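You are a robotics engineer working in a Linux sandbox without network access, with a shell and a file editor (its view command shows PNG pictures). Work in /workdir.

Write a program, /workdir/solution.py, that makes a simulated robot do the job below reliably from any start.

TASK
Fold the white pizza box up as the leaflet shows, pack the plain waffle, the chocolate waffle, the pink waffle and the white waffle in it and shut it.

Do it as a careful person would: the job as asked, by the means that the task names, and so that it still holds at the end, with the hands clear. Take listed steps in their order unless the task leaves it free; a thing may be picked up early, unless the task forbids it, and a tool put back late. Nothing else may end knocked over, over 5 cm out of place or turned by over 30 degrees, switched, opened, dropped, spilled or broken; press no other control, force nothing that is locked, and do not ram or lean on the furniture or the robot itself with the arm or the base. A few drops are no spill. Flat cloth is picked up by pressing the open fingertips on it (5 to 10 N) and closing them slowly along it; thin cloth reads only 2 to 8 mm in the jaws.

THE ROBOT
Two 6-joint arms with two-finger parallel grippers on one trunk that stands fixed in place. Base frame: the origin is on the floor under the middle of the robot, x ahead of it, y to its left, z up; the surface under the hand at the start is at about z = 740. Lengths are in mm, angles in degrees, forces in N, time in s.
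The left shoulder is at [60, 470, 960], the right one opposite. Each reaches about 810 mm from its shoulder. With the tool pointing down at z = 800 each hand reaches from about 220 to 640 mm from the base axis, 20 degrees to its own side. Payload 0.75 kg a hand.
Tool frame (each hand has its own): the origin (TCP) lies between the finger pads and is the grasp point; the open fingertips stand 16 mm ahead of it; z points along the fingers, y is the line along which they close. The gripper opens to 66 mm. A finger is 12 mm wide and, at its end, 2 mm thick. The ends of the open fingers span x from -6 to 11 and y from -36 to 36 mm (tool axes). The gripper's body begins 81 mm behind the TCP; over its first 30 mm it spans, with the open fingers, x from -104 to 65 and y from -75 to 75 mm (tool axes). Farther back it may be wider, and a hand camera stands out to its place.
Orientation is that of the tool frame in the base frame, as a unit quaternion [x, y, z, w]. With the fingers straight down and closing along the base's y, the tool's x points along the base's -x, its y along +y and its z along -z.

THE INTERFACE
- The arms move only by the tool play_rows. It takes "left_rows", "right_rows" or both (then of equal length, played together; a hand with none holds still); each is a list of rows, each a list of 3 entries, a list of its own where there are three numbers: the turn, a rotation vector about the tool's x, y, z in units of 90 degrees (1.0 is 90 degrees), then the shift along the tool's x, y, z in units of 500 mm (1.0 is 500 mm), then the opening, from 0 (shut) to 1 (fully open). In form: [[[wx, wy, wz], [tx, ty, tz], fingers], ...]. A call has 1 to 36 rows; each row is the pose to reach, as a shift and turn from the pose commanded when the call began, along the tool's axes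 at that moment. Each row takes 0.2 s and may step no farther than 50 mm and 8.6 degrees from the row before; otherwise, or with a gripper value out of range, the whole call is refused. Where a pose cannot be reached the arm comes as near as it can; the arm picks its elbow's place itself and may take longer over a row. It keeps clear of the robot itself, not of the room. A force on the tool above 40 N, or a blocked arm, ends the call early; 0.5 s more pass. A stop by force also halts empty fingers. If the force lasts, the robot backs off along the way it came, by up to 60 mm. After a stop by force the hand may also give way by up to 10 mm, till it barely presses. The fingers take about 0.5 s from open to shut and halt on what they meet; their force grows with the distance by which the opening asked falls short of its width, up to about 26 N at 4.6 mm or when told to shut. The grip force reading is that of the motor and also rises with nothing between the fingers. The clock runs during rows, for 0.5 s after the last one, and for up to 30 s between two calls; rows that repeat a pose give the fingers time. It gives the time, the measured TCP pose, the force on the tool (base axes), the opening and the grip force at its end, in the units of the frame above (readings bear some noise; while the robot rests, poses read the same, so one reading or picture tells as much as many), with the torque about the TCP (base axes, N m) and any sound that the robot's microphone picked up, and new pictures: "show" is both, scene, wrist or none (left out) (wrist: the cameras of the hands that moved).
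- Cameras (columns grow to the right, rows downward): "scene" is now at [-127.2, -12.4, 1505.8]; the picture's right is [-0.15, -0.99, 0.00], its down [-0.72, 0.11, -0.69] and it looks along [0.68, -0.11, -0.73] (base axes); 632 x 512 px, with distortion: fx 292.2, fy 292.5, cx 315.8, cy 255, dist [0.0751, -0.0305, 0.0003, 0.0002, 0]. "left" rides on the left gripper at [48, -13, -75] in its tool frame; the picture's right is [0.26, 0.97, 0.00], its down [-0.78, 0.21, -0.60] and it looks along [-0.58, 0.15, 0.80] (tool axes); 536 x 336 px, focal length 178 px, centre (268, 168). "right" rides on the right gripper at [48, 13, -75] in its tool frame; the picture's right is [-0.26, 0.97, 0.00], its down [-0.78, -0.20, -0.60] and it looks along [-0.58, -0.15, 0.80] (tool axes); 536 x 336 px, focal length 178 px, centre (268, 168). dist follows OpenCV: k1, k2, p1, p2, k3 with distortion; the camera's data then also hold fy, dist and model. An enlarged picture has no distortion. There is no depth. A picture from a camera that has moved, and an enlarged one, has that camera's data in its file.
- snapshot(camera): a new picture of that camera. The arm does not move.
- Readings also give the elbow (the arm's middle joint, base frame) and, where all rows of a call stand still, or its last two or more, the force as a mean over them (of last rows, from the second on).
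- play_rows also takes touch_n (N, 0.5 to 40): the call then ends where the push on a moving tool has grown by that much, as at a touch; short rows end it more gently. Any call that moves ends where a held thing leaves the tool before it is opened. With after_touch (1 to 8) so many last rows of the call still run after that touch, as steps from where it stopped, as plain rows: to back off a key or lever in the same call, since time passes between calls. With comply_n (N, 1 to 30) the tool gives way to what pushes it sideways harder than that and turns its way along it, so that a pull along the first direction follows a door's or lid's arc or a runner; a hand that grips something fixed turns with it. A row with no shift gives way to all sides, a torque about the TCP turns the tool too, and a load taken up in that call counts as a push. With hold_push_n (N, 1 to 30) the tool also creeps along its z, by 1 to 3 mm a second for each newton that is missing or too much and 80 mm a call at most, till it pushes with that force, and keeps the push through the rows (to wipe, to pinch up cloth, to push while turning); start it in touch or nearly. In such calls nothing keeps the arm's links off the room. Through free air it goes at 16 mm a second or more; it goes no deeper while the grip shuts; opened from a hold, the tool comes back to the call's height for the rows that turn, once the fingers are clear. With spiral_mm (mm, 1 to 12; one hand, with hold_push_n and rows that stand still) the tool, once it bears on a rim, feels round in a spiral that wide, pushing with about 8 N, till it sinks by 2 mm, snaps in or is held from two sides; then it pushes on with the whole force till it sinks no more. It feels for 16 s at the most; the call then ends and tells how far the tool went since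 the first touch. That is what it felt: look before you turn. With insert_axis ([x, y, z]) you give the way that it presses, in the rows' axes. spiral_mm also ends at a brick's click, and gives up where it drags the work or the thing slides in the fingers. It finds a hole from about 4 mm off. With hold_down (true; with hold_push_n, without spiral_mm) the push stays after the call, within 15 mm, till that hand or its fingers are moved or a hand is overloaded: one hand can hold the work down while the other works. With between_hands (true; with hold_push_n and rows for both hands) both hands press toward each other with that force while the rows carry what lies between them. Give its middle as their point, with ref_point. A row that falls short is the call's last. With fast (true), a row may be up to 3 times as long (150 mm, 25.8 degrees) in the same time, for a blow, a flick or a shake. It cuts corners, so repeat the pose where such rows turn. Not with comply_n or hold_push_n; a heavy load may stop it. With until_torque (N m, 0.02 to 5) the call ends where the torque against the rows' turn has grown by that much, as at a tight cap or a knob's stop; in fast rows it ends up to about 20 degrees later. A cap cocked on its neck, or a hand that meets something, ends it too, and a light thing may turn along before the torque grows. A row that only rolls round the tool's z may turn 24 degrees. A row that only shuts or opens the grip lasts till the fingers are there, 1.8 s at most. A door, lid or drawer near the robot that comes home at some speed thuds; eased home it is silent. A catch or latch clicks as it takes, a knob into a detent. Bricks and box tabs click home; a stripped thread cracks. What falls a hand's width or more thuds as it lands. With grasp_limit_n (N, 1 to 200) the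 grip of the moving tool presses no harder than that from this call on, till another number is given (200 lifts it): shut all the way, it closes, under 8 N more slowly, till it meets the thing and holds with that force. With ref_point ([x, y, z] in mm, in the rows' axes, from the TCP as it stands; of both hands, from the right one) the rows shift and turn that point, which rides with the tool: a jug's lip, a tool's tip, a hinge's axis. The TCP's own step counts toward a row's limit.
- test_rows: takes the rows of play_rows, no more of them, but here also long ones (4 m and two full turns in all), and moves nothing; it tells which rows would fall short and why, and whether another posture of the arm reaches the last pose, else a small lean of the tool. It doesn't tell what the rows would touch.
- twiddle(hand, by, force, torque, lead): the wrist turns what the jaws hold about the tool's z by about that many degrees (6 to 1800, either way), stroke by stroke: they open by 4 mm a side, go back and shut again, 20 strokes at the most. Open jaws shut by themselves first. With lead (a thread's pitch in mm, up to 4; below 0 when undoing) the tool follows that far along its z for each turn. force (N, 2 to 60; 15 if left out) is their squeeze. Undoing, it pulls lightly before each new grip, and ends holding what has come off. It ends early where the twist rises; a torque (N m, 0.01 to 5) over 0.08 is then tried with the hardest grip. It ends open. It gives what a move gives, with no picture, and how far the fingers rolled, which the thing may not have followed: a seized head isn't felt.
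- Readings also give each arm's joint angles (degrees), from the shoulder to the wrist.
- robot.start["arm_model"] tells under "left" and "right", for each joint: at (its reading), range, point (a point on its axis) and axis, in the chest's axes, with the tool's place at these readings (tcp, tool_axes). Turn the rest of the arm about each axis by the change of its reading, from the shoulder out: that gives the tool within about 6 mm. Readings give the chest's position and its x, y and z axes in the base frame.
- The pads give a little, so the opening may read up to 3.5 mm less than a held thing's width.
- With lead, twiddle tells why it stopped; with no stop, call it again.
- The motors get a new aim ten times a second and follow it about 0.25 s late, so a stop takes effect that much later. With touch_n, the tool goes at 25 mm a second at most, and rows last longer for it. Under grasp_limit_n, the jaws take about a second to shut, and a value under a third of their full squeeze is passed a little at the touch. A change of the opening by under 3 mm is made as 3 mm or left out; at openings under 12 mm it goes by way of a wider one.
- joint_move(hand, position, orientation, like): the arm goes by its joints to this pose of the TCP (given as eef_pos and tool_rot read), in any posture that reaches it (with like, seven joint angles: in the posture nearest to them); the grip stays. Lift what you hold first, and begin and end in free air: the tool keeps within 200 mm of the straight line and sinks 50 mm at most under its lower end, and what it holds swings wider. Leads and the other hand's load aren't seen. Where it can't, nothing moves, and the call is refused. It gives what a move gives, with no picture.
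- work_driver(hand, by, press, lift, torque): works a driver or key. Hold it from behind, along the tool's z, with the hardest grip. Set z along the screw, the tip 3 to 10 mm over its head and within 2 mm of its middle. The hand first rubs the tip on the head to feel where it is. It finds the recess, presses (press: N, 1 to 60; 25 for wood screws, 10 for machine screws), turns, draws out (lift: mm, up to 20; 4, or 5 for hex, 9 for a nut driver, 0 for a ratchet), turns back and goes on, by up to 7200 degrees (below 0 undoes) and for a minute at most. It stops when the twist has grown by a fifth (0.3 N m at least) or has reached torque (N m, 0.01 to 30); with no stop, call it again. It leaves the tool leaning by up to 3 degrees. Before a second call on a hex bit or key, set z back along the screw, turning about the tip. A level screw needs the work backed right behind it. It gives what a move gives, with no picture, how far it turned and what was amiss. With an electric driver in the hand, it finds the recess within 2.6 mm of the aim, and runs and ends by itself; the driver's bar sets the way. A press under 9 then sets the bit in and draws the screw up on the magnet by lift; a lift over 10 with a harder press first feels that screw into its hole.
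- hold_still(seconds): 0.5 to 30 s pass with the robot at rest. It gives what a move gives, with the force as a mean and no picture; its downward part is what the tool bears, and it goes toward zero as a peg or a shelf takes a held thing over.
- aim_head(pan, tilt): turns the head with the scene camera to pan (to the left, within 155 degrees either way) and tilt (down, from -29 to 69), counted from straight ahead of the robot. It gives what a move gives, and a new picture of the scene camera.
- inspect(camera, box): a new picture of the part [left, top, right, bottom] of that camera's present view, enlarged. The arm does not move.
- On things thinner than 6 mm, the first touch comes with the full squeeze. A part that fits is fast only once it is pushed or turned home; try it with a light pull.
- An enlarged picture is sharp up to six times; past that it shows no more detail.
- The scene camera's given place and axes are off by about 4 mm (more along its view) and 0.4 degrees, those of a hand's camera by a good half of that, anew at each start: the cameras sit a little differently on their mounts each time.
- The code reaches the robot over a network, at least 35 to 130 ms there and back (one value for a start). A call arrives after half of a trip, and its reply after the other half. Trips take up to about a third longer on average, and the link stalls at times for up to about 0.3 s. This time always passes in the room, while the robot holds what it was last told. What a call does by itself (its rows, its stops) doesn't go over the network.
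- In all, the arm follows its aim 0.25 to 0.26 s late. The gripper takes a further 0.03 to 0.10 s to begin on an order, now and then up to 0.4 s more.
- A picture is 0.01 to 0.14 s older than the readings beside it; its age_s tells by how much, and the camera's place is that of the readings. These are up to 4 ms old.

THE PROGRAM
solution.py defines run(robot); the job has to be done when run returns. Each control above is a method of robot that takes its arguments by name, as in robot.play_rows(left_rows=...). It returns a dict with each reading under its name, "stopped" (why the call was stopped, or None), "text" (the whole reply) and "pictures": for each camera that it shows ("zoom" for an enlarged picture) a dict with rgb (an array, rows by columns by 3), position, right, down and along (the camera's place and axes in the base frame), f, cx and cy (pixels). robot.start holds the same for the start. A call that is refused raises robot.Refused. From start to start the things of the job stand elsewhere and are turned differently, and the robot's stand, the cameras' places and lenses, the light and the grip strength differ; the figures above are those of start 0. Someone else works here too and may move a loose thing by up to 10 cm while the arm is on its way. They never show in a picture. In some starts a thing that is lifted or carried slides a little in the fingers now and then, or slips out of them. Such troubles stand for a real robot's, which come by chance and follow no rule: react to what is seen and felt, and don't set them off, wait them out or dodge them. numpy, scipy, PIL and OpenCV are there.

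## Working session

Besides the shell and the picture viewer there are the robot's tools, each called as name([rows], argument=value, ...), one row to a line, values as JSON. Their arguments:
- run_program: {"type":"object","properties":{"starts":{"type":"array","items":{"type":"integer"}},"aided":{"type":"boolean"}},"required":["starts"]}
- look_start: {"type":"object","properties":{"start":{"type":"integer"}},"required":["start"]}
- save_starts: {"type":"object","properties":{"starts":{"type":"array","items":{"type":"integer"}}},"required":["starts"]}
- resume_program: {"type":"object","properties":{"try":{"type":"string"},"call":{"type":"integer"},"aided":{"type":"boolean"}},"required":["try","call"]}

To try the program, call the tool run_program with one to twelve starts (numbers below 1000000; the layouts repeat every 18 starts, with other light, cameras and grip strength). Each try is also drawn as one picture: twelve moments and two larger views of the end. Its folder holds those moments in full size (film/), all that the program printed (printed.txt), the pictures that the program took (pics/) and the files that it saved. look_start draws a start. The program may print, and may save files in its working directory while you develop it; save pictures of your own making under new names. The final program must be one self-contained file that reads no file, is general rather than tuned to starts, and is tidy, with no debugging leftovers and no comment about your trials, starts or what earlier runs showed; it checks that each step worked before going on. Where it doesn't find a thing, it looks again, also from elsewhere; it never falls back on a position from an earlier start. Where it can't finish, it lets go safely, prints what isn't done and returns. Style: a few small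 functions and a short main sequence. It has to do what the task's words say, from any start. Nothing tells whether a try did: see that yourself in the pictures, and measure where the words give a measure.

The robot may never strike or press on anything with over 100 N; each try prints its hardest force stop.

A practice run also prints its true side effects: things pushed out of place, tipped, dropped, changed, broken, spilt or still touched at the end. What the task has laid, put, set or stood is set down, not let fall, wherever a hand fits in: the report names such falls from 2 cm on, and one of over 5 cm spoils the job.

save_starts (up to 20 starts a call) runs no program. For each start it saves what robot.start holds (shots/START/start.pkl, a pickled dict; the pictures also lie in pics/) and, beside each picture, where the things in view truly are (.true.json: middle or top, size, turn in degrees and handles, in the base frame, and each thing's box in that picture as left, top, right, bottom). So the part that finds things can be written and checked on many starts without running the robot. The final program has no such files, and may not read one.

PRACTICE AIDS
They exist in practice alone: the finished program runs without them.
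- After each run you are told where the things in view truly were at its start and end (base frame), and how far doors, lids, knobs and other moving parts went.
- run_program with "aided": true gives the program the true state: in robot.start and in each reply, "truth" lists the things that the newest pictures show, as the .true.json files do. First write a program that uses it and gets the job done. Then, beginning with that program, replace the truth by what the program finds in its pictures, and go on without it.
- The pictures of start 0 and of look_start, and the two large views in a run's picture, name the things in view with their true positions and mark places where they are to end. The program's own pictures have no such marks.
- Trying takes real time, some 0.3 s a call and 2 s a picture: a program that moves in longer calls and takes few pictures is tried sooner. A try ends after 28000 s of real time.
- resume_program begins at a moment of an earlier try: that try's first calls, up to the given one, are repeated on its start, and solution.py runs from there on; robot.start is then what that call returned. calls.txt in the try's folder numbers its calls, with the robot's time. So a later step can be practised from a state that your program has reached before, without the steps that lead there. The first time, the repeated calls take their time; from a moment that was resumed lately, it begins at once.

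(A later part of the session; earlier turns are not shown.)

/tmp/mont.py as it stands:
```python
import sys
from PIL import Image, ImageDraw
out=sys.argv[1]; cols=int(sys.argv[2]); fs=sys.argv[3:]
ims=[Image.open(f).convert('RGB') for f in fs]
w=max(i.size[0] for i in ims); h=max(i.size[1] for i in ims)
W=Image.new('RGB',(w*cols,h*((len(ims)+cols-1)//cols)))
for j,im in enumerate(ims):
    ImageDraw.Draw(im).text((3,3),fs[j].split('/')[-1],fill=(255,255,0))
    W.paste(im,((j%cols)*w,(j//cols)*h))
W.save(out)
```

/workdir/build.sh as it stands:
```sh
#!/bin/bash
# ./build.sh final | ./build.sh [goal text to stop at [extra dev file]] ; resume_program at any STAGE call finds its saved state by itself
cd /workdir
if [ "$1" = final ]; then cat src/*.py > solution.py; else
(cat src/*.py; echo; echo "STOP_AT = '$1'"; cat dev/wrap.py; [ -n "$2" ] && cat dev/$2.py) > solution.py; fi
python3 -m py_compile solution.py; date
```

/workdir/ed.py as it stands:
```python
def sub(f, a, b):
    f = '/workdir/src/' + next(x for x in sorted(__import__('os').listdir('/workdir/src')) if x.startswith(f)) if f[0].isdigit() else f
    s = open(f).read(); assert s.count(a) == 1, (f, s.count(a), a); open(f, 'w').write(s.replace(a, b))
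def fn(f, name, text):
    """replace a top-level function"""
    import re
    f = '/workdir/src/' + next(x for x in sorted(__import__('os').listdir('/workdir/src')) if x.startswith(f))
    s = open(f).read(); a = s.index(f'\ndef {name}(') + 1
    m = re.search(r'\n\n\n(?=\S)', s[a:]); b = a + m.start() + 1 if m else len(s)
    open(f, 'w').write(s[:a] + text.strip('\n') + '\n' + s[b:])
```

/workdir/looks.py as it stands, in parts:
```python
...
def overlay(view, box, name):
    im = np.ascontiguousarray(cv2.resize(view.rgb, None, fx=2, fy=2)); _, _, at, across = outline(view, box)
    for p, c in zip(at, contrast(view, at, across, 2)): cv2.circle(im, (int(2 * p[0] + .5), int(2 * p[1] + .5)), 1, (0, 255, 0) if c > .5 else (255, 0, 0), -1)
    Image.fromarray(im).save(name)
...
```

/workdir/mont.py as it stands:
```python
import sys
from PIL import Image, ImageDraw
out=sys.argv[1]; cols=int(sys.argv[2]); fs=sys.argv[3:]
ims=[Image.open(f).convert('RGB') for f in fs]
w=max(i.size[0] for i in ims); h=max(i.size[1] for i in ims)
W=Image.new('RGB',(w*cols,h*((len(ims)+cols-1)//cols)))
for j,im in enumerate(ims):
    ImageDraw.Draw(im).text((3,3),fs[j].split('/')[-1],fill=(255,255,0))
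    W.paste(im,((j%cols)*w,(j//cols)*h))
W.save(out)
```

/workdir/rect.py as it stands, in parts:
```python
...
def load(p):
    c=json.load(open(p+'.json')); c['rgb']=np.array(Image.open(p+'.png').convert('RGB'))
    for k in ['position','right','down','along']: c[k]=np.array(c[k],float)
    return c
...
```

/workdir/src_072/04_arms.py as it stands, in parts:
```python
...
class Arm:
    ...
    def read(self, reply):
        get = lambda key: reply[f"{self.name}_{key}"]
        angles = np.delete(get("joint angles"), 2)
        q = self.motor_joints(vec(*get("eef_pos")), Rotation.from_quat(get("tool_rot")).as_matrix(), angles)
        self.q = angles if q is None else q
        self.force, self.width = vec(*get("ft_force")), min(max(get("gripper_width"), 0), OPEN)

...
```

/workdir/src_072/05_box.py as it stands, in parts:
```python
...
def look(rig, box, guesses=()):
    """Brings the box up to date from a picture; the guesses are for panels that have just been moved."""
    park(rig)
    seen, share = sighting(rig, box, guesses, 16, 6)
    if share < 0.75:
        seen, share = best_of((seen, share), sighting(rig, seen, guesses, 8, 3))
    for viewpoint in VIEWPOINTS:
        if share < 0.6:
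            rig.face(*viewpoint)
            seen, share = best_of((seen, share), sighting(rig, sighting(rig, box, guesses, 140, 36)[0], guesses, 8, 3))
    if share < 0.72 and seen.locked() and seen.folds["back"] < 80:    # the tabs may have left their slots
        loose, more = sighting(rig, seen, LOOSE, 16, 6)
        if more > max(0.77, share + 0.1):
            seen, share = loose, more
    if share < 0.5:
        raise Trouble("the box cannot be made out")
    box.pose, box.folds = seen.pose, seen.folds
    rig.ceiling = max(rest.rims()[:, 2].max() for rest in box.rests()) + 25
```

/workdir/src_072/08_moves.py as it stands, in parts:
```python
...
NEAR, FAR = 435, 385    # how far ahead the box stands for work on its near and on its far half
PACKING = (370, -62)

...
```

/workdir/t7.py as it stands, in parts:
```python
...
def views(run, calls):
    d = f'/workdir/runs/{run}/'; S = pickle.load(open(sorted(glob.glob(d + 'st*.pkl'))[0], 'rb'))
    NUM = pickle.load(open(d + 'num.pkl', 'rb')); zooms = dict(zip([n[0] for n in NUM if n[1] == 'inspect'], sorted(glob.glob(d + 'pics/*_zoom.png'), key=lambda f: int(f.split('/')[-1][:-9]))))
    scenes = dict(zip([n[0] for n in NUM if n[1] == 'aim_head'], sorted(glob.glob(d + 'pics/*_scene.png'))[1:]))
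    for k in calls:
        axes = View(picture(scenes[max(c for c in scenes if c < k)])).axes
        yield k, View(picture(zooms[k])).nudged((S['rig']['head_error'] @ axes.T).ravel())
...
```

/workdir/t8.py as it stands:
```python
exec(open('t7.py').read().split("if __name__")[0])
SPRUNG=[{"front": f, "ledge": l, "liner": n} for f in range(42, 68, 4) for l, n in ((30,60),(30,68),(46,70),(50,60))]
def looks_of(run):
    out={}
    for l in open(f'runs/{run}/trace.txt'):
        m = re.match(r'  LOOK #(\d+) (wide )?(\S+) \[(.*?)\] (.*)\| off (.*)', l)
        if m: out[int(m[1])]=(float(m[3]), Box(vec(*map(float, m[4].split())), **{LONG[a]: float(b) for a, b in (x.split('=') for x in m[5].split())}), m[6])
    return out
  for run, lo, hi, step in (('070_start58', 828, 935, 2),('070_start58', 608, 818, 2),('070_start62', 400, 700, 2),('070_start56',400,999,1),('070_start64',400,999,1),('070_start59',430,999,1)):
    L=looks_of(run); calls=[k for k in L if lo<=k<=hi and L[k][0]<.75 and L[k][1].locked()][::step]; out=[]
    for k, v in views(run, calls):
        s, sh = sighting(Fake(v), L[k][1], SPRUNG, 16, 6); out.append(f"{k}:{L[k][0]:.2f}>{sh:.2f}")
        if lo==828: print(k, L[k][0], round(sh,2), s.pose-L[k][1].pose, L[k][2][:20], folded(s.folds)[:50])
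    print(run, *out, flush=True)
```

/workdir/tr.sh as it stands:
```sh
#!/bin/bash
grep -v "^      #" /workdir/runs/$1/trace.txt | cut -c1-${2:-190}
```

```bash
cd /workdir; for r in $(ls runs | grep -E "^07[02]"); do echo $r $(grep -E "pack_one" runs/$r/trace.txt | grep -E "hold_|snaps" -A1 | grep -oE " w[0-9.]+" | tr -d '\n'); done | cut -c1-150; sed -n '/call 637/,/call 656/p' runs/072_start86/trace.txt | cut -c1-130; python3 pin2.py $(ls runs | grep ^072_start) | cut -c1-150 | sort -k2,3 | awk '{print}' | grep -E " (ls|rs|liner) "
```

```text
070_start52 w43.1 w45.6 w43.7 w43.1
070_start53
070_start54 w47.0 w47.0 w47.0 w45.8
070_start55
070_start56 w43.9 w44.5 w44.8 w46.0
070_start57 w45.2 w47.2 w45.4 w47.2
070_start58 w47.1 w45.0 w45.0 w46.0
070_start59 w45.6 w45.6 w46.8 w46.8
070_start60 w43.3 w45.6 w45.8 w45.8
070_start62 w45.8 w46.7 w46.7 w46.7
070_start64 w44.0 w45.3 w45.0 w48.0
070_start68
072_start69 w46.6 w46.6 w46.6 w46.6
072_start71 w47.5 w45.6 w45.1 w46.6
072_start73 w46.8 w46.8 w46.8 w49.8
072_start76 w42.0 w43.0 w45.5 w45.5
072_start79 w45.4 w45.4 w45.6 w43.2
072_start80 w43.2 w45.6 w45.6 w46.5
072_start81 w45.4 w46.7 w46.7 w47.4
072_start82 w46.8 w46.9 w46.9 w44.2
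072_start83 w46.8 w46.8 w46.8 w46.8
072_start84 w46.8 w44.7 w46.8 w46.8
072_start85 w45.4 w46.4 w46.4 w46.4
072_start86 w45.8 w44.2 w46.2 w47.5
STAGE 1_0 call 637 t=1244 pack all the waffles
      #638 1250s joint pack_one<next_one R tip[ 680.3 -268.2  857.9] F[-12.  -3.   0.] w31.9 
      #639 1253s play_ pack_one<next_one R tip[ 682.  -269.8  795.3] F[1. 0. 2.] w65.9 
      #640 1253s snaps sight_waffle<sight_waffle TRUE rfe=90
    sight (array([-5., -1.,  1.]), np.float64(771.0))
      #641 1255s play_ pack_one<next_one R tip[ 676.5 -269.8  764.2] F[2. 1. 2.] w65.9 
      #642 1256s play_ pack_one<next_one R tip[ 676.6 -270.2  760.7] F[-12.  -4.   4.] w65.9 
      #643 1259s play_ pack_one<next_one R tip[ 677.  -272.   758.7] F[-2. -0.  1.] w48.0 
      #644 1260s hold_ pack_one<next_one 
      #645 1267s play_ pack_one<next_one R tip[412.4 -22.7 815.3] F[-6. -6. -0.] w45.8 
      #646 1267s snaps sight_waffle<sight_waffle TRUE rbe=88 rs=90 back=28 ledge=83 liner=96 front=90 lbe=86 rw=100
    sight (array([-1., -1., -1.]), np.float64(827.5))
      #647 1269s play_ pack_one<next_one R tip[413.3 -22.2 758. ] F[-1. -0.  3.] w46.0 
      #648 1270s play_ pack_one<next_one R tip[413.1 -20.9 755.5] F[-1. -0.  3.] w46.1 
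      #649 1272s play_ pack_one<next_one R tip[412.8 -21.1 754.2] F[2. 1. 2.] w58.0 
      #650 1273s play_ pack_one<next_one R tip[414.9 -21.7 769.8] F[ 2.  2. -4.] w58.0 
      #651 1277s play_ rise<pack_one R tip[391.  -70.2 935.4] F[8. 7. 0.] w58.0 
      #652 1278s joint park<look R tip[ 291.5 -398.4  996.2] F[4. 1. 2.] w58.0 
      #653 1278s inspe sighting<sighting 
  LOOK #653 0.72 [368.7 -60.7 359.9] front=90 ledge=80 liner=100 back=29 flap=58 rs=89 rfe=88 rbe=88 rw=105 ls=89 lfe=88 lbe=87 lw
      #654 1278s inspe sighting<sighting 
  LOOK #654 0.72 [368.8 -60.7 359.9] front=90 ledge=80 liner=100 back=29 flap=58 rs=89 rfe=88 rbe=88 rw=105 ls=89 lfe=88 lbe=87 lw
      #655 1278s inspe sighting<sighting 
  LOOK #655 0.65 [370.2 -61.2 359.9] front=49 back=28 flap=60 rs=91 rfe=81 rbe=87 rw=105 ls=87 lfe=82 lbe=87 lw=97 | off [-0.8 -1.
      #656 1278s inspe find_waffles<find_waffles 
  WAFFLES [array([ 766., -266.,   96.]), array([412., -20.,   0.]), array([ 596., -274.,   96.]), array([ 512., -278.,   92.])]
STAGE 1_1 call 656 t=1278 pack all the waffles
072/69 liner t0 25 ['right', 0, 25, -1]      x=404 z=745.4 Fz=29 w=57.0 -> Fz= 22 w=50.6 was= 0 seen=15 true=-  
072/71 liner t0 0 ['left', 0, 0, 1]          x=437 z=743.2 Fz=24 w=60.0 -> Fz= 18 w=49.8 was= 0 seen=16 true=-  
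072/73 liner t0 21 ['right', 0, 15, 1]       x=386 z=743.7 Fz=28 w=58.0 -> Fz= 22 w=49.3 was= 0 seen=16 true=-  
072/76 liner t0 0 ['left', 0, 0, 1]          x=415 z=741.7 Fz=28 w=59.0 -> Fz= 19 w=44.5 was= 0 seen=11 true=-  
072/79 liner t0 26 ['right', 0, 25, -1]      x=400 z=744.5 Fz=31 w=57.9 -> Fz= 22 w=48.6 was= 0 seen=15 true=-  
072/80 liner t0 0 ['left', 0, 0, 1]          x=434 z=741.1 Fz=25 w=58.5 -> Fz=  4 w=31.8 was= 0 seen= 5 true=-  
072/81 liner t0 0 ['left', 0, 0, 1]          x=431 z=740.9 Fz=24 w=58.2 -> Fz= 17 w=44.8 was= 0 seen=15 true=-  
072/82 liner t0 0 ['left', 0, 0, 1]          x=416 z=742.3 Fz=25 w=58.2 -> Fz= 18 w=44.9 was= 0 seen=15 true=-  
072/83 liner t0 0 ['left', 0, 0, 1]          x=381 z=742.9 Fz=26 w=57.1 -> Fz= 19 w=44.9 was= 0 seen=12 true=-  
072/84 liner t0 0 ['left', 0, 0, 1]          x=437 z=744.7 Fz=24 w=58.8 -> Fz= 10 w=31.8 was= 0 seen= 7 true=-  
072/85 liner t0 0 ['left', 0, 0, 1]          x=438 z=742.0 Fz=26 w=60.1 -> Fz= 17 w=49.7 was= 0 seen=16 true=-  
072/86 liner t0 0 ['left', 0, 0, 1]          x=416 z=741.4 Fz=26 w=57.1 -> Fz= 17 w=49.1 was= 0 seen=15 true=-  
072/80 liner t1 0 ['left', 0, 0, 1]          x=430 z=741.2 Fz=25 w=58.8 -> Fz= 19 w=44.7 was= 0 seen=18 true=-  
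072/84 liner t1 0 ['left', 0, 0, 1]          x=436 z=745.3 Fz=22 w=58.8 -> Fz= 16 w=44.4 was= 0 seen=15 true=-  
072/69 ls    t0 22 ['right', -55, -10, 1]    x=302 z=743.6 Fz=27 w=59.4 -> Fz= 10 w=24.2 was= 0 seen=13 true=-  
072/71 ls    t0 17 ['left', -55, 0, 1]       x=513 z=743.4 Fz=26 w=57.4 -> Fz=  2 w=0.6 was= 0 seen= 4 true=-  
072/73 ls    t0 102 ['right', -55, -5, 1]    x=277 z=743.5 Fz=26 w=57.4 -> Fz=  2 w=6.2 was= 0 seen= 8 true=-  
072/76 ls    t0 23 ['left', -30, 0, 1]       x=524 z=741.9 Fz=27 w=57.2 -> Fz=  2 w=11.2 was= 0 seen= 9 true=-  
072/79 ls    t0 26 ['right', -30, -20, 1]    x=324 z=743.7 Fz=26 w=59.7 -> Fz=  8 w=15.6 was= 0 seen= 5 true=-  
072/80 ls    t0 13 ['left', -30, 0, 1]       x=512 z=741.4 Fz=28 w=57.6 -> Fz=  1 w=49.5 was= 0 seen= 9 true=-  STOP
072/81 ls    t0 16 ['left', -55, 0, 1]       x=512 z=740.9 Fz=26 w=58.9 -> Fz=  8 w=19.8 was= 0 seen= 5 true=-  
072/82 ls    t0 11 ['left', 0, 0, 1]         x=513 z=742.8 Fz=27 w=57.5 -> Fz=  4 w=24.7 was= 0 seen=11 true=-  
072/83 ls    t0 8 ['left', -30, 0, 1]        x=511 z=743.6 Fz=28 w=58.8 -> Fz=  4 w=0.0 was= 0 seen= 6 true=-  
072/84 ls    t0 18 ['left', -55, 0, 1]       x=513 z=745.7 Fz=27 w=58.5 -> Fz=  3 w=11.1 was= 0 seen= 6 true=-  
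072/85 ls    t0 15 ['left', -30, 0, 1]       x=508 z=742.0 Fz=26 w=56.5 -> Fz=  2 w=4.7 was= 0 seen= 8 true=-  
072/86 ls    t0 0 ['left', 0, 0, 1]          x=507 z=741.4 Fz=27 w=57.8 -> Fz= 10 w=24.4 was= 0 seen=12 true=-  
072/69 ls    t1 25 ['right', -55, -10, 1]    x=312 z=743.8 Fz=26 w=58.5 -> Fz= 19 w=45.3 was= 0 seen=19 true=-  
072/71 ls    t1 12 ['left', -55, 0, 1]       x=502 z=743.2 Fz=30 w=57.9 -> Fz= 17 w=44.2 was= 0 seen=19 true=-  
072/73 ls    t1 31 ['right', -55, -15, 1]    x=289 z=744.7 Fz=24 w=59.4 -> Fz= 21 w=45.9 was= 0 seen=20 true=-  
072/76 ls    t1 14 ['left', -30, 0, 1]       x=509 z=742.3 Fz=29 w=58.0 -> Fz= 11 w=45.5 was= 0 seen=20 true=-  
072/79 ls    t1 26 ['right', -30, -20, 1]    x=322 z=744.0 Fz=26 w=58.9 -> Fz= 18 w=46.1 was= 0 seen=20 true=-  
072/80 ls    t1 9 ['left', -30, 0, 1]        x=501 z=742.0 Fz=28 w=57.6 -> Fz= 14 w=45.9 was= 0 seen=20 true=-  
072/81 ls    t1 11 ['left', -30, 0, 1]       x=497 z=741.2 Fz=29 w=57.0 -> Fz=  2 w=0.0 was= 0 seen= 7 true=-  
072/82 ls    t1 4 ['left', 0, 0, 1]          x=490 z=743.1 Fz=31 w=56.4 -> Fz=  2 w=58.9 was= 0 seen=16 true=-  STOP
072/83 ls    t1 4 ['left', 0, 0, 1]          x=500 z=744.0 Fz=27 w=58.6 -> Fz= 13 w=44.4 was= 0 seen=18 true=-  
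072/84 ls    t1 12 ['left', -55, 0, 1]       x=498 z=746.0 Fz=26 w=58.8 -> Fz= 19 w=45.6 was= 0 seen=18 true=-  
072/85 ls    t1 16 ['left', -55, 0, 1]       x=509 z=742.6 Fz=28 w=57.2 -> Fz= 11 w=45.0 was= 0 seen=20 true=-  
072/86 ls    t1 0 ['left', 0, 0, 1]          x=485 z=741.8 Fz=30 w=58.7 -> Fz= 14 w=41.8 was= 0 seen=23 true=-  
072/81 ls    t2 13 ['left', -55, 0, 1]       x=509 z=741.4 Fz=25 w=58.2 -> Fz=  2 w=23.0 was= 0 seen=13 true=-  
072/81 ls    t3 15 ['left', -55, 5, 1]       x=490 z=741.1 Fz=26 w=53.8 -> Fz= 15 w=44.2 was= 0 seen=21 true=-  
072/69 rs    t0 33 ['left', -55, -10, 1]     x=481 z=745.5 Fz=26 w=59.0 -> Fz=  5 w=23.5 was= 0 seen=11 true=-  
072/71 rs    t0 11 ['left', 55, 0, -1]       x=352 z=742.9 Fz=28 w=60.3 -> Fz=  1 w=7.0 was= 0 seen=15 true=-  
072/73 rs    t0 17 ['left', -30, -10, 1]     x=505 z=745.1 Fz=29 w=58.0 -> Fz=  5 w=0.0 was= 0 seen= 4 true=-  
072/76 rs    t0 0 ['left', 0, 0, -1]         x=307 z=741.5 Fz=28 w=60.0 -> Fz=  7 w=30.5 was= 0 seen=10 true=-  
072/79 rs    t0 31 ['left', -55, -10, 1]     x=480 z=741.0 Fz=26 w=59.0 -> Fz=  4 w=17.4 was= 0 seen=12 true=-  
072/80 rs    t0 2 ['left', 0, 0, -1]         x=314 z=741.9 Fz=29 w=59.4 -> Fz=  2 w=20.4 was= 0 seen=14 true=-  
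072/81 rs    t0 9 ['left', 55, 0, -1]        x=335 z=740.7 Fz=24 w=58.2 -> Fz=  2 w=15.4 was= 0 seen=10 true=-  
072/82 rs    t0 0 ['left', 0, 0, -1]         x=306 z=742.2 Fz=24 w=58.4 -> Fz=  6 w=31.1 was= 0 seen=11 true=-  
072/83 rs    t0 3 ['left', 30, 0, -1]        x=291 z=743.0 Fz=26 w=57.6 -> Fz=  3 w=25.2 was= 0 seen=10 true=-  
072/84 rs    t0 0 ['left', 0, 0, -1]         x=318 z=744.7 Fz=23 w=57.6 -> Fz=  1 w=12.3 was= 0 seen= 7 true=-  
072/85 rs    t0 6 ['left', 0, 0, 1]          x=359 z=742.9 Fz=29 w=60.1 -> Fz=  4 w=30.2 was= 0 seen=14 true=-  
072/86 rs    t0 0 ['left', 0, 0, -1]         x=306 z=740.9 Fz=25 w=58.4 -> Fz=  4 w=20.8 was= 0 seen=12 true=-  
072/69 rs    t1 30 ['left', -55, -10, 1]     x=474 z=745.8 Fz=26 w=57.0 -> Fz= 12 w=45.8 was= 0 seen=21 true=-  
072/71 rs    t1 13 ['left', 55, 0, -1]       x=357 z=743.9 Fz=23 w=57.0 -> Fz= 20 w=44.5 was= 0 seen=20 true=-  
072/73 rs    t1 14 ['left', -55, 0, 1]       x=487 z=743.7 Fz=26 w=55.7 -> Fz= 17 w=45.9 was= 0 seen=20 true=-  
072/76 rs    t1 0 ['left', 0, 0, -1]         x=310 z=742.2 Fz=26 w=57.5 -> Fz= 18 w=45.8 was= 0 seen=20 true=-  
072/79 rs    t1 23 ['left', -55, -10, 1]     x=462 z=740.8 Fz=30 w=56.9 -> Fz= 13 w=45.2 was= 0 seen=21 true=-  
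072/80 rs    t1 3 ['left', 30, 0, 1]         x=332 z=742.5 Fz=30 w=56.4 -> Fz= 23 w=44.7 was= 0 seen=21 true=-  
072/81 rs    t1 14 ['left', 30, 10, 1]       x=348 z=741.8 Fz=27 w=57.3 -> Fz= 19 w=45.4 was= 0 seen=21 true=-  
072/82 rs    t1 0 ['left', 0, 0, -1]         x=313 z=742.9 Fz=25 w=59.1 -> Fz= 20 w=45.6 was= 0 seen=20 true=-  
072/83 rs    t1 0 ['left', 0, 0, 1]          x=284 z=743.6 Fz=30 w=57.1 -> Fz= 19 w=45.8 was= 0 seen=21 true=-  
072/84 rs    t1 0 ['left', 0, 0, 1]          x=336 z=745.2 Fz=18 w=56.7 -> Fz= 14 w=46.2 was= 0 seen=20 true=-  
072/85 rs    t1 17 ['left', 0, 0, 1]         x=371 z=743.8 Fz=30 w=57.2 -> Fz=  1 w=51.8 was= 0 seen=21 true=-  STOP
072/86 rs    t1 0 ['left', 0, 0, -1]         x=310 z=741.5 Fz=27 w=57.6 -> Fz= 18 w=46.1 was= 0 seen=20 true=-  
```

```bash
cd /workdir; cat > wf.py <<'EOF'
import pickle,sys
for run in sys.argv[1:]:
    N=pickle.load(open(f'runs/{run}/num.pkl','rb')); out=[]
    for c,control,who,arms,r in N:
        if who[0]=='pack_one' and 'right_gripper_width' in r and r['right_gripper_width']<55 and control!='joint_move': out.append(f"{r['right_gripper_width']:.1f}/{r['right_finger_force']:.1f}")
    print(run,' '.join(out))
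EOF
python3 wf.py 072_start76 072_start80 072_start73 072_start79 070_start52
cat > t9.py <<'EOF'
exec(open('t8.py').read().split("if 't8'")[0])
fs=[]
for run in ('072_start76','072_start71','072_start85'):
    L=looks_of(run); k=[k for k in L if L[k][1].folds['lid']>85][0]
    for k,v in views(run,[k]):
        overlay(v,L[k][1],f'pics/t9_{run}.png'); fs.append(f'pics/t9_{run}.png')
print(*fs)
EOF
python3 mont.py pics/m.png 3 $(python3 t9.py); for r in $(ls runs | grep -E "^0(68|7[012])"); do echo $r $(./tr.sh $r 400 | sed -n '/shut the lid/,$p' | grep LOOK | sed -E 's/.*LOOK #[0-9]+ (wide )?([0-9.]+) .*back=([0-9]+)( lid=([0-9]+))?.*rs=.*\|.*/\1\2:\3,\5/' | tr '\n' ' '); done | grep :
```

```text
072_start76 46.8/2.1 41.5/7.8 42.0/4.1 42.0/3.7 42.0/3.6 46.8/1.9 43.0/4.1 43.0/3.9 43.0/4.4 43.0/3.5 47.2/7.5 45.5/2.4 45.5/2.2 45.5/2.3 45.5/2.0 47.8/5.9 45.5/1.9 45.5/2.8 45.5/2.2 45.5/2.0
072_start80 46.8/2.6 43.2/4.2 43.2/4.0 43.2/4.1 43.2/4.3 47.4/8.2 45.6/2.6 45.6/2.4 45.6/2.2 45.6/1.9 48.9/0.9 45.6/2.6 45.6/2.3 45.6/2.3 45.6/2.2 46.5/2.1 46.5/1.8 46.5/2.1 46.5/1.8 46.5/1.6
072_start73 47.0/3.2 47.0/2.2 46.8/2.7 46.8/3.0 46.8/2.4 46.8/2.7 46.8/2.2 46.8/2.2 46.8/2.2 46.8/2.4 47.0/2.2 47.0/2.1 46.8/2.9 46.8/2.2 46.8/2.0 50.4/3.7 49.8/3.1 49.8/2.4 48.2/9.3 45.9/4.6
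072_start79 47.6/5.2 45.4/2.9 45.4/1.9 45.4/2.0 45.4/2.7 46.1/4.3 45.4/2.4 45.4/2.3 45.4/2.2 45.4/2.1 47.5/7.1 45.6/2.4 45.6/2.4 45.6/2.0 45.6/2.4 46.5/1.7 43.2/3.9 43.2/4.2 43.2/3.9 43.2/4.1
070_start52 46.8/2.3 43.1/4.7 43.1/4.5 43.1/4.6 43.1/4.5 45.9/3.8 45.6/2.3 45.6/2.2 45.6/2.4 45.6/2.6 46.5/2.3 43.7/3.7 43.7/4.2 43.7/3.0 43.4/3.7 46.5/1.6 43.1/4.6 43.1/3.7 43.1/4.4 43.1/4.0
068_start36 0.64:91,23 0.63:91,23 0.62:91,23 0.63:91,23 0.59:90,23 0.63:90,23 0.60:90, 0.59:90,
068_start37 0.58:96,86 0.55:80,100 wide 0.81:94,89 0.61:87,93
068_start43 0.79:90,91
068_start45 0.67:92,89 0.73:91,89
068_start47 0.85:86,95
068_start48 0.85:88,92
068_start49 0.70:89,93 0.77:89,92
068_start51 0.46:90,73 0.65:106,83
070_start52 0.62:90,88 0.62:90,88
070_start54 0.67:88,92 0.62:88,92
070_start56 0.64:88,92 0.62:88,92
070_start57 0.72:88,92 0.73:88,92
070_start58 0.24:86,92 0.20:88,92 wide 0.42:25, 0.36:25, wide 0.41:23, 0.58:90,88 wide 0.44:24, 0.51:90,88
070_start59 0.56:88,92 0.60:88,92
070_start60 0.70:88,92 0.63:88,92
070_start62 0.54:93,92 0.53:94,92 wide 0.48:93,40 0.55:94,92 wide 0.46:73,80 0.32:77,64 wide 0.39:56,64 0.33:77,72
070_start64 0.63:88,92 0.63:88,92
071_start55 0.79:88,92
072_start69 0.82:88,92
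072_start71 0.66:88,92 0.72:88,92
072_start73 0.76:88,92
072_start76 0.58:88,92 0.59:88,92 wide 0.68:90,40 0.52:90,40 wide 0.66:88,40 0.68:88,92
072_start79 0.66:88,92 0.62:88,92
072_start80 0.71:88,92 0.70:88,92
072_start81 0.65:88,92 0.68:88,92
072_start82 0.59:88,92 0.60:88,92
072_start83 0.76:87,92
072_start84 0.70:87,92 0.67:87,92
072_start85 0.79:87,92
072_start86 0.63:88,92 0.62:88,92
```

View /workdir/pics/m.png

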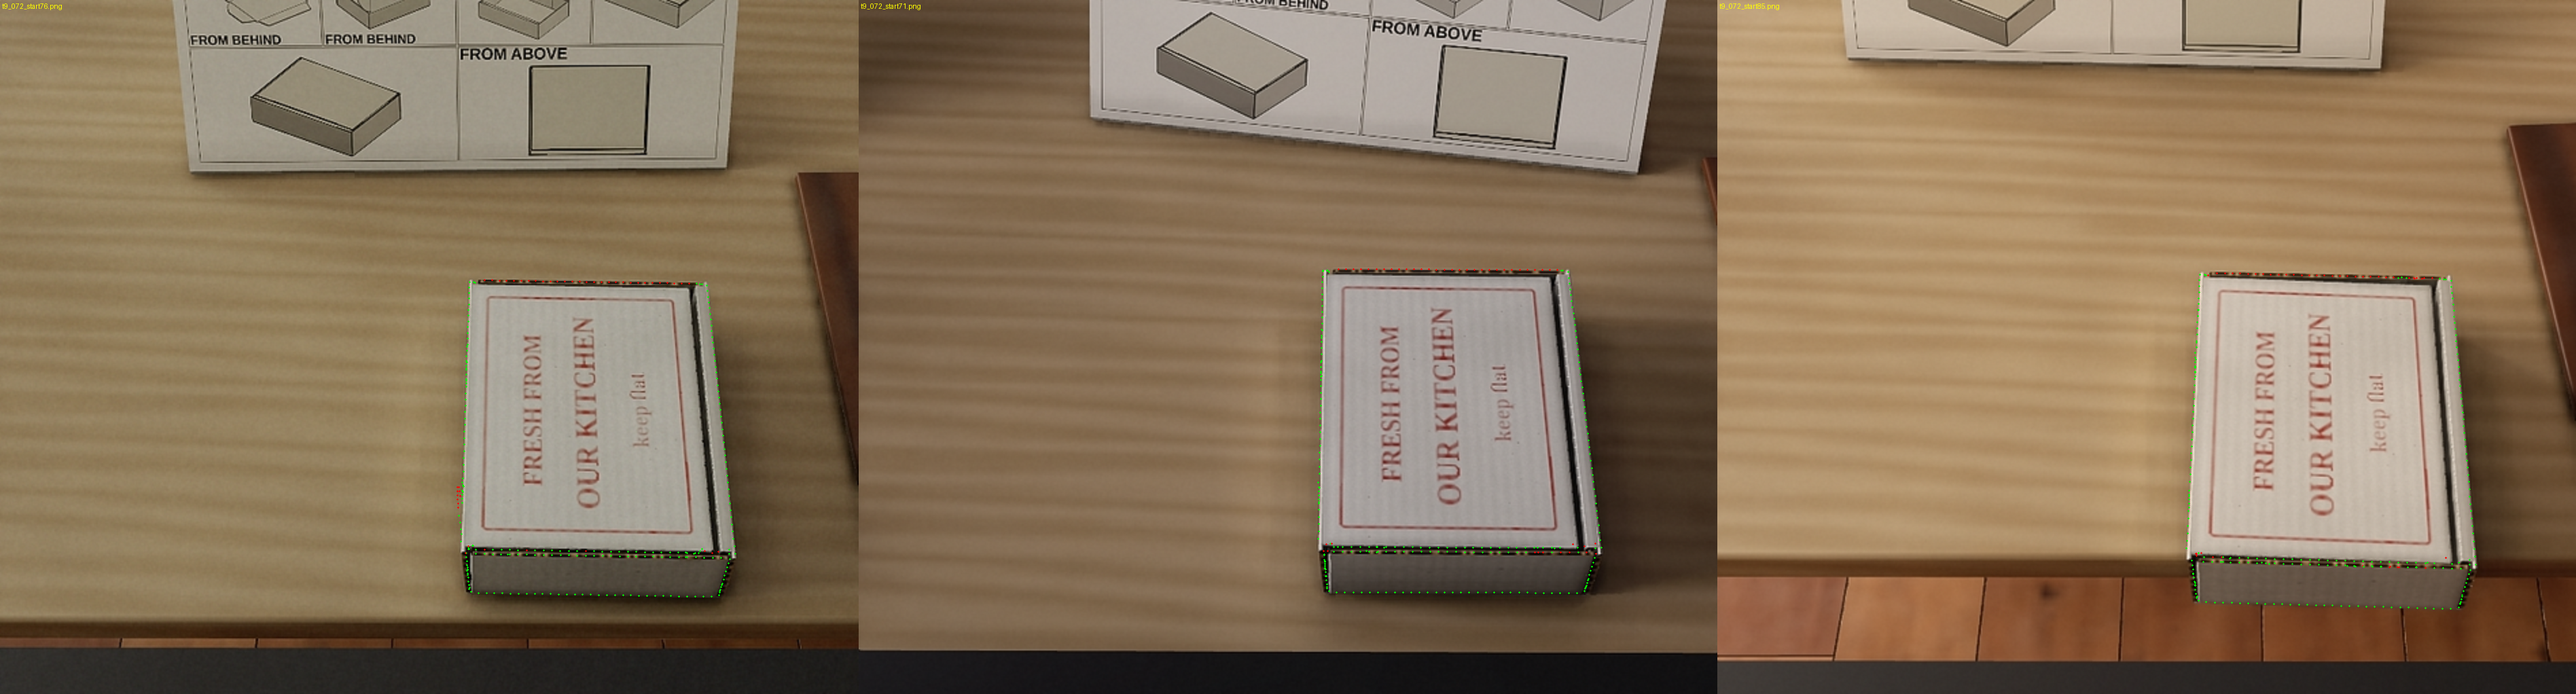

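```bash
cd /workdir; cat > e.py <<'EOF'
from ed import *
sub('05','''        if share < 0.6:
''','''        if share < (0.5 if seen.folds["lid"] > 80 else 0.6):    # a shut box has many of its edges in shadow
''')
sub('08','PACKING = (370, -62)','PACKING = (385, -62)')
EOF
python3 e.py; ./build.sh
```

```text
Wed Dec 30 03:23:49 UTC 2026
```

run_program(starts=[87,88,89,90,91,92,93,94,95,96,97,104], aided=false)

```text
start 87: the program ran to its end; ended at 1414 s after 699 calls; force stops 0; side effects: none; picture: runs/073_start87/film.png
truly, at the start (base frame, mm): white pizza box middle [444.0, 21.0, 741.0], turned -24.0 degrees; plain waffle middle [582.0, -276.0, 760.0], turned 94.0 degrees; white pizza box inside top [445.0, 23.0, 743.0], turned -24.0 degrees; chocolate waffle middle [498.0, -277.0, 760.0], turned 87.0 degrees; pink waffle middle [414.0, -278.0, 760.0], turned 93.0 degrees; white waffle middle [330.0, -279.0, 760.0], turned 89.0 degrees; power valve middle [400.0, -403.0, 792.0], turned -90.0 degrees; power valve middle [465.0, -403.0, 792.0], turned -90.0 degrees; small valve middle [310.0, -395.0, 778.0], turned -90.0 degrees; small valve middle [310.0, -445.0, 778.0], turned -90.0 degrees; small valve middle [400.0, -468.0, 778.0], turned -90.0 degrees; rectifier valve middle [465.0, -468.0, 792.0], turned -90.0 degrees; white pizza box left front ear middle [281.0, -21.0, 741.0], turned to -0.0 degrees (shut 90.0, open 0.0); white pizza box left side middle [324.0, 75.0, 741.0], turned to 0.0 degrees (shut 90.0, open 0.0); power valve middle [530.0, -403.0, 792.0], turned -90.0 degrees; small valve middle [310.0, -495.0, 778.0], turned -90.0 degrees
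truly, at the end (base frame, mm): white pizza box middle [377.0, -68.0, 741.0], turned 0.0 degrees; plain waffle middle [422.0, -30.0, 753.0], turned -1.0 degrees; white pizza box inside top [377.0, -67.0, 743.0], turned 0.0 degrees; chocolate waffle middle [337.0, -30.0, 753.0], turned 0.0 degrees; pink waffle middle [419.0, -94.0, 753.0], turned 0.0 degrees; small valve middle [310.0, -395.0, 778.0], turned -90.0 degrees; small valve middle [310.0, -445.0, 778.0], turned -90.0 degrees; power valve middle [400.0, -403.0, 792.0], turned -90.0 degrees; small valve middle [310.0, -495.0, 778.0], turned -90.0 degrees; ball castor middle [332.0, 418.0, 753.0], turned -90.0 degrees; wheel unit middle [332.0, 486.0, 769.0], turned -90.0 degrees; small valve block middle [310.0, -445.0, 748.0], turned -90.0 degrees; small valve middle [400.0, -468.0, 778.0], turned -90.0 degrees; power valve middle [465.0, -403.0, 792.0], turned -90.0 degrees; rectifier valve middle [465.0, -468.0, 792.0], turned -90.0 degrees; wheel unit middle [332.0, 556.0, 769.0], turned -90.0 degrees
truly, parts that move: white pizza box left front ear turns from 90 (shut) to 0 (open) degrees: -0 at the start, -27.9 to 158.7 on the way, 89.6 at the end; white pizza box left side turns from 90 (shut) to 0 (open) degrees: 0 at the start, 0 to 146.4 on the way, 89.6 at the end; white pizza box front wall turns from 90 (shut) to 0 (open) degrees: -0 at the start, -0.5 to 91.2 on the way, 89.5 at the end; white pizza box wall top turns from 90 (shut) to 0 (open) degrees: -0 at the start, -0 to 96.9 on the way, 82.2 at the end; white pizza box inner wall turns from 90 (shut) to 0 (open) degrees: -0 at the start, -0 to 109.5 on the way, 96.9 at the end; white pizza box back wall turns from 90 (shut) to 0 (open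) degrees: -0 at the start, -0.3 to 90.5 on the way, 88.3 at the end; white pizza box right side turns from 90 (shut) to 0 (open) degrees: 0 at the start, 0 to 146.1 on the way, 89.4 at the end; white pizza box left back ear turns from 90 (shut) to 0 (open) degrees: 0 at the start, -27.9 to 158.9 on the way, 90.5 at the end
END t=1410 calls=699 retries=['get left side off x2', 'get right side off x2', 'move box x2', 'get left wing off x2', 'get right wing off x2', 'get flap off table x2', 'move box x2', 'pack all waffles x4']

start 88: the program ran to its end; ended at 1586 s after 823 calls; force stops 0; side effects: none; picture: runs/073_start88/film.png
truly, at the start (base frame, mm): white pizza box middle [408.0, 100.0, 741.0], turned 178.0 degrees; plain waffle middle [346.0, -306.0, 760.0], turned -92.0 degrees; white pizza box inside top [408.0, 98.0, 743.0], turned 178.0 degrees; chocolate waffle middle [430.0, -314.0, 760.0], turned -99.0 degrees; pink waffle middle [513.0, -322.0, 760.0], turned -93.0 degrees; white waffle middle [597.0, -330.0, 760.0], turned -97.0 degrees; power valve middle [415.0, -453.0, 792.0], turned -90.0 degrees; power valve middle [480.0, -453.0, 792.0], turned -90.0 degrees; power valve middle [350.0, -453.0, 792.0], turned -90.0 degrees; rectifier valve middle [415.0, -518.0, 792.0], turned -90.0 degrees; waffle board middle [472.0, -318.0, 745.0], turned -95.0 degrees; power valve middle [480.0, -518.0, 792.0], turned -90.0 degrees; white pizza box right back ear middle [273.0, 2.0, 741.0], turned to 0.0 degrees (shut 90.0, open 0.0); small valve middle [350.0, -518.0, 778.0], turned -90.0 degrees; valve block middle [415.0, -485.0, 748.0], turned -90.0 degrees; small valve middle [260.0, -445.0, 778.0], turned -90.0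 degrees
truly, at the end (base frame, mm): white pizza box middle [379.0, -75.0, 741.0], turned -1.0 degrees; plain waffle middle [424.0, -34.0, 753.0], turned -1.0 degrees; white pizza box inside top [379.0, -73.0, 743.0], turned -1.0 degrees; chocolate waffle middle [335.0, -34.0, 753.0], turned 179.0 degrees; pink waffle middle [422.0, -99.0, 753.0], turned -180.0 degrees; white waffle middle [332.0, -101.0, 753.0], turned 179.0 degrees; power valve middle [350.0, -453.0, 792.0], turned -90.0 degrees; small valve middle [260.0, -445.0, 778.0], turned -90.0 degrees; wheel unit middle [282.0, 436.0, 769.0], turned -90.0 degrees; small valve middle [260.0, -495.0, 778.0], turned -90.0 degrees; power valve middle [415.0, -453.0, 792.0], turned -90.0 degrees; ball castor middle [282.0, 368.0, 753.0], turned -90.0 degrees; small valve middle [350.0, -518.0, 778.0], turned -90.0 degrees; wheel unit middle [282.0, 506.0, 769.0], turned -90.0 degrees; rectifier valve middle [415.0, -518.0, 792.0], turned -90.0 degrees; small valve middle [260.0, -545.0, 778.0], turned -90.0 degrees
truly, parts that move: white pizza box right back ear turns from 90 (shut) to 0 (open) degrees: 0 at the start, -28.5 to 158.3 on the way, 89.4 at the end; white pizza box right lid wing turns from 90 (shut) to 0 (open) degrees: 0 at the start, 0 to 172 on the way, 102 at the end; white pizza box back wall turns from 90 (shut) to 0 (open) degrees: -0 at the start, -0.9 to 90.5 on the way, 87.5 at the end; white pizza box lid turns from 90 (shut) to 0 (open) degrees: 0 at the start, -1.1 to 92.6 on the way, 92.6 at the end; white pizza box right side turns from 90 (shut) to 0 (open) degrees: 0 at the start, 0 to 146.9 on the way, 89.4 at the end; white pizza box lid flap turns from 90 (shut) to 0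 (open) degrees: 0 at the start, 0 to 126.8 on the way, 87.1 at the end; white pizza box left lid wing turns from 90 (shut) to 0 (open) degrees: 0 at the start, 0 to 172 on the way, 99.4 at the end; white pizza box left back ear turns from 90 (shut) to 0 (open) degrees: 0 at the start, -27 to 154.1 on the way, 89.4 at the end
END t=1583 calls=823 retries=['get right side off x2', 'get left side off x3', 'lock front wall x2', 'get left wing off x2', 'fold right wing x2', 'pack all waffles x4']

start 89: the program ran to its end; ended at 1309 s after 671 calls; force stops 2, the hardest at 40 N; side effects: none; picture: runs/073_start89/film.png
truly, at the start (base frame, mm): white pizza box middle [476.0, 105.0, 741.0], turned -179.0 degrees; plain waffle middle [333.0, -331.0, 760.0], turned -85.0 degrees; white pizza box inside top [476.0, 103.0, 743.0], turned -179.0 degrees; chocolate waffle middle [417.0, -327.0, 760.0], turned -92.0 degrees; pink waffle middle [501.0, -324.0, 760.0], turned -86.0 degrees; white waffle middle [585.0, -321.0, 760.0], turned -90.0 degrees; power valve middle [415.0, -453.0, 792.0], turned -90.0 degrees; power valve middle [350.0, -453.0, 792.0], turned -90.0 degrees; power valve middle [480.0, -453.0, 792.0], turned -90.0 degrees; white pizza box right back ear middle [345.0, 0.0, 741.0], turned to 0.0 degrees (shut 90.0, open 0.0); rectifier valve middle [415.0, -518.0, 792.0], turned -90.0 degrees; white pizza box right side middle [344.0, 104.0, 741.0], turned to 0.0 degrees (shut 90.0, open 0.0); power valve middle [480.0, -518.0, 792.0], turned -90.0 degrees; white pizza box right lid wing middle [357.0, -103.0, 741.0], turned to 0.0 degrees (shut 90.0, open 0.0); white pizza box back wall middle [477.0, 1.0, 741.0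], turned to -0.0 degrees (shut 90.0, open 0.0); small valve middle [350.0, -518.0, 778.0], turned -90.0 degrees
truly, at the end (base frame, mm): white pizza box middle [370.0, -62.0, 741.0], turned 0.0 degrees; chocolate waffle middle [326.0, -27.0, 753.0], turned 179.0 degrees; pink waffle middle [421.0, -88.0, 753.0], turned 180.0 degrees; white waffle middle [327.0, -91.0, 753.0], turned 179.0 degrees; power valve middle [350.0, -453.0, 792.0], turned -90.0 degrees; small valve middle [260.0, -445.0, 778.0], turned -90.0 degrees; wheel unit middle [282.0, 436.0, 769.0], turned -90.0 degrees; small valve middle [260.0, -495.0, 778.0], turned -90.0 degrees; power valve middle [415.0, -453.0, 792.0], turned -90.0 degrees; ball castor middle [282.0, 368.0, 753.0], turned -90.0 degrees; small valve middle [350.0, -518.0, 778.0], turned -90.0 degrees; wheel unit middle [282.0, 506.0, 769.0], turned -90.0 degrees; small valve middle [260.0, -545.0, 778.0], turned -90.0 degrees; rectifier valve middle [415.0, -518.0, 792.0], turned -90.0 degrees; small valve block middle [260.0, -495.0, 748.0], turned -90.0 degrees; side brush middle [396.0, 389.0, 747.0], turned -90.0 degrees
truly, parts that move: white pizza box right back ear turns from 90 (shut) to 0 (open) degrees: 0 at the start, -43 to 157.2 on the way, 89.4 at the end; white pizza box right side turns from 90 (shut) to 0 (open) degrees: 0 at the start, 0 to 150.3 on the way, 89.7 at the end; white pizza box right lid wing turns from 90 (shut) to 0 (open) degrees: 0 at the start, 0 to 172 on the way, 98.8 at the end; white pizza box back wall turns from 90 (shut) to 0 (open) degrees: -0 at the start, -0.4 to 90.5 on the way, 87.5 at the end; white pizza box lid turns from 90 (shut) to 0 (open) degrees: 0 at the start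, -0.8 to 92.8 on the way, 92.8 at the end; white pizza box lid flap turns from 90 (shut) to 0 (open) degrees: 0 at the start, 0 to 123.3 on the way, 86.9 at the end; white pizza box left back ear turns from 90 (shut) to 0 (open) degrees: 0 at the start, -32.2 to 155.2 on the way, 89.4 at the end; white pizza box left lid wing turns from 90 (shut) to 0 (open) degrees: 0 at the start, 0 to 172 on the way, 98.9 at the end
END t=1306 calls=671 retries=['get right side off x2', 'get left side off x2', 'get right wing off x2', 'pack all waffles x4']

start 90: the program ran to its end; ended at 1458 s after 724 calls; force stops 0; side effects: none; picture: runs/073_start90/film.png
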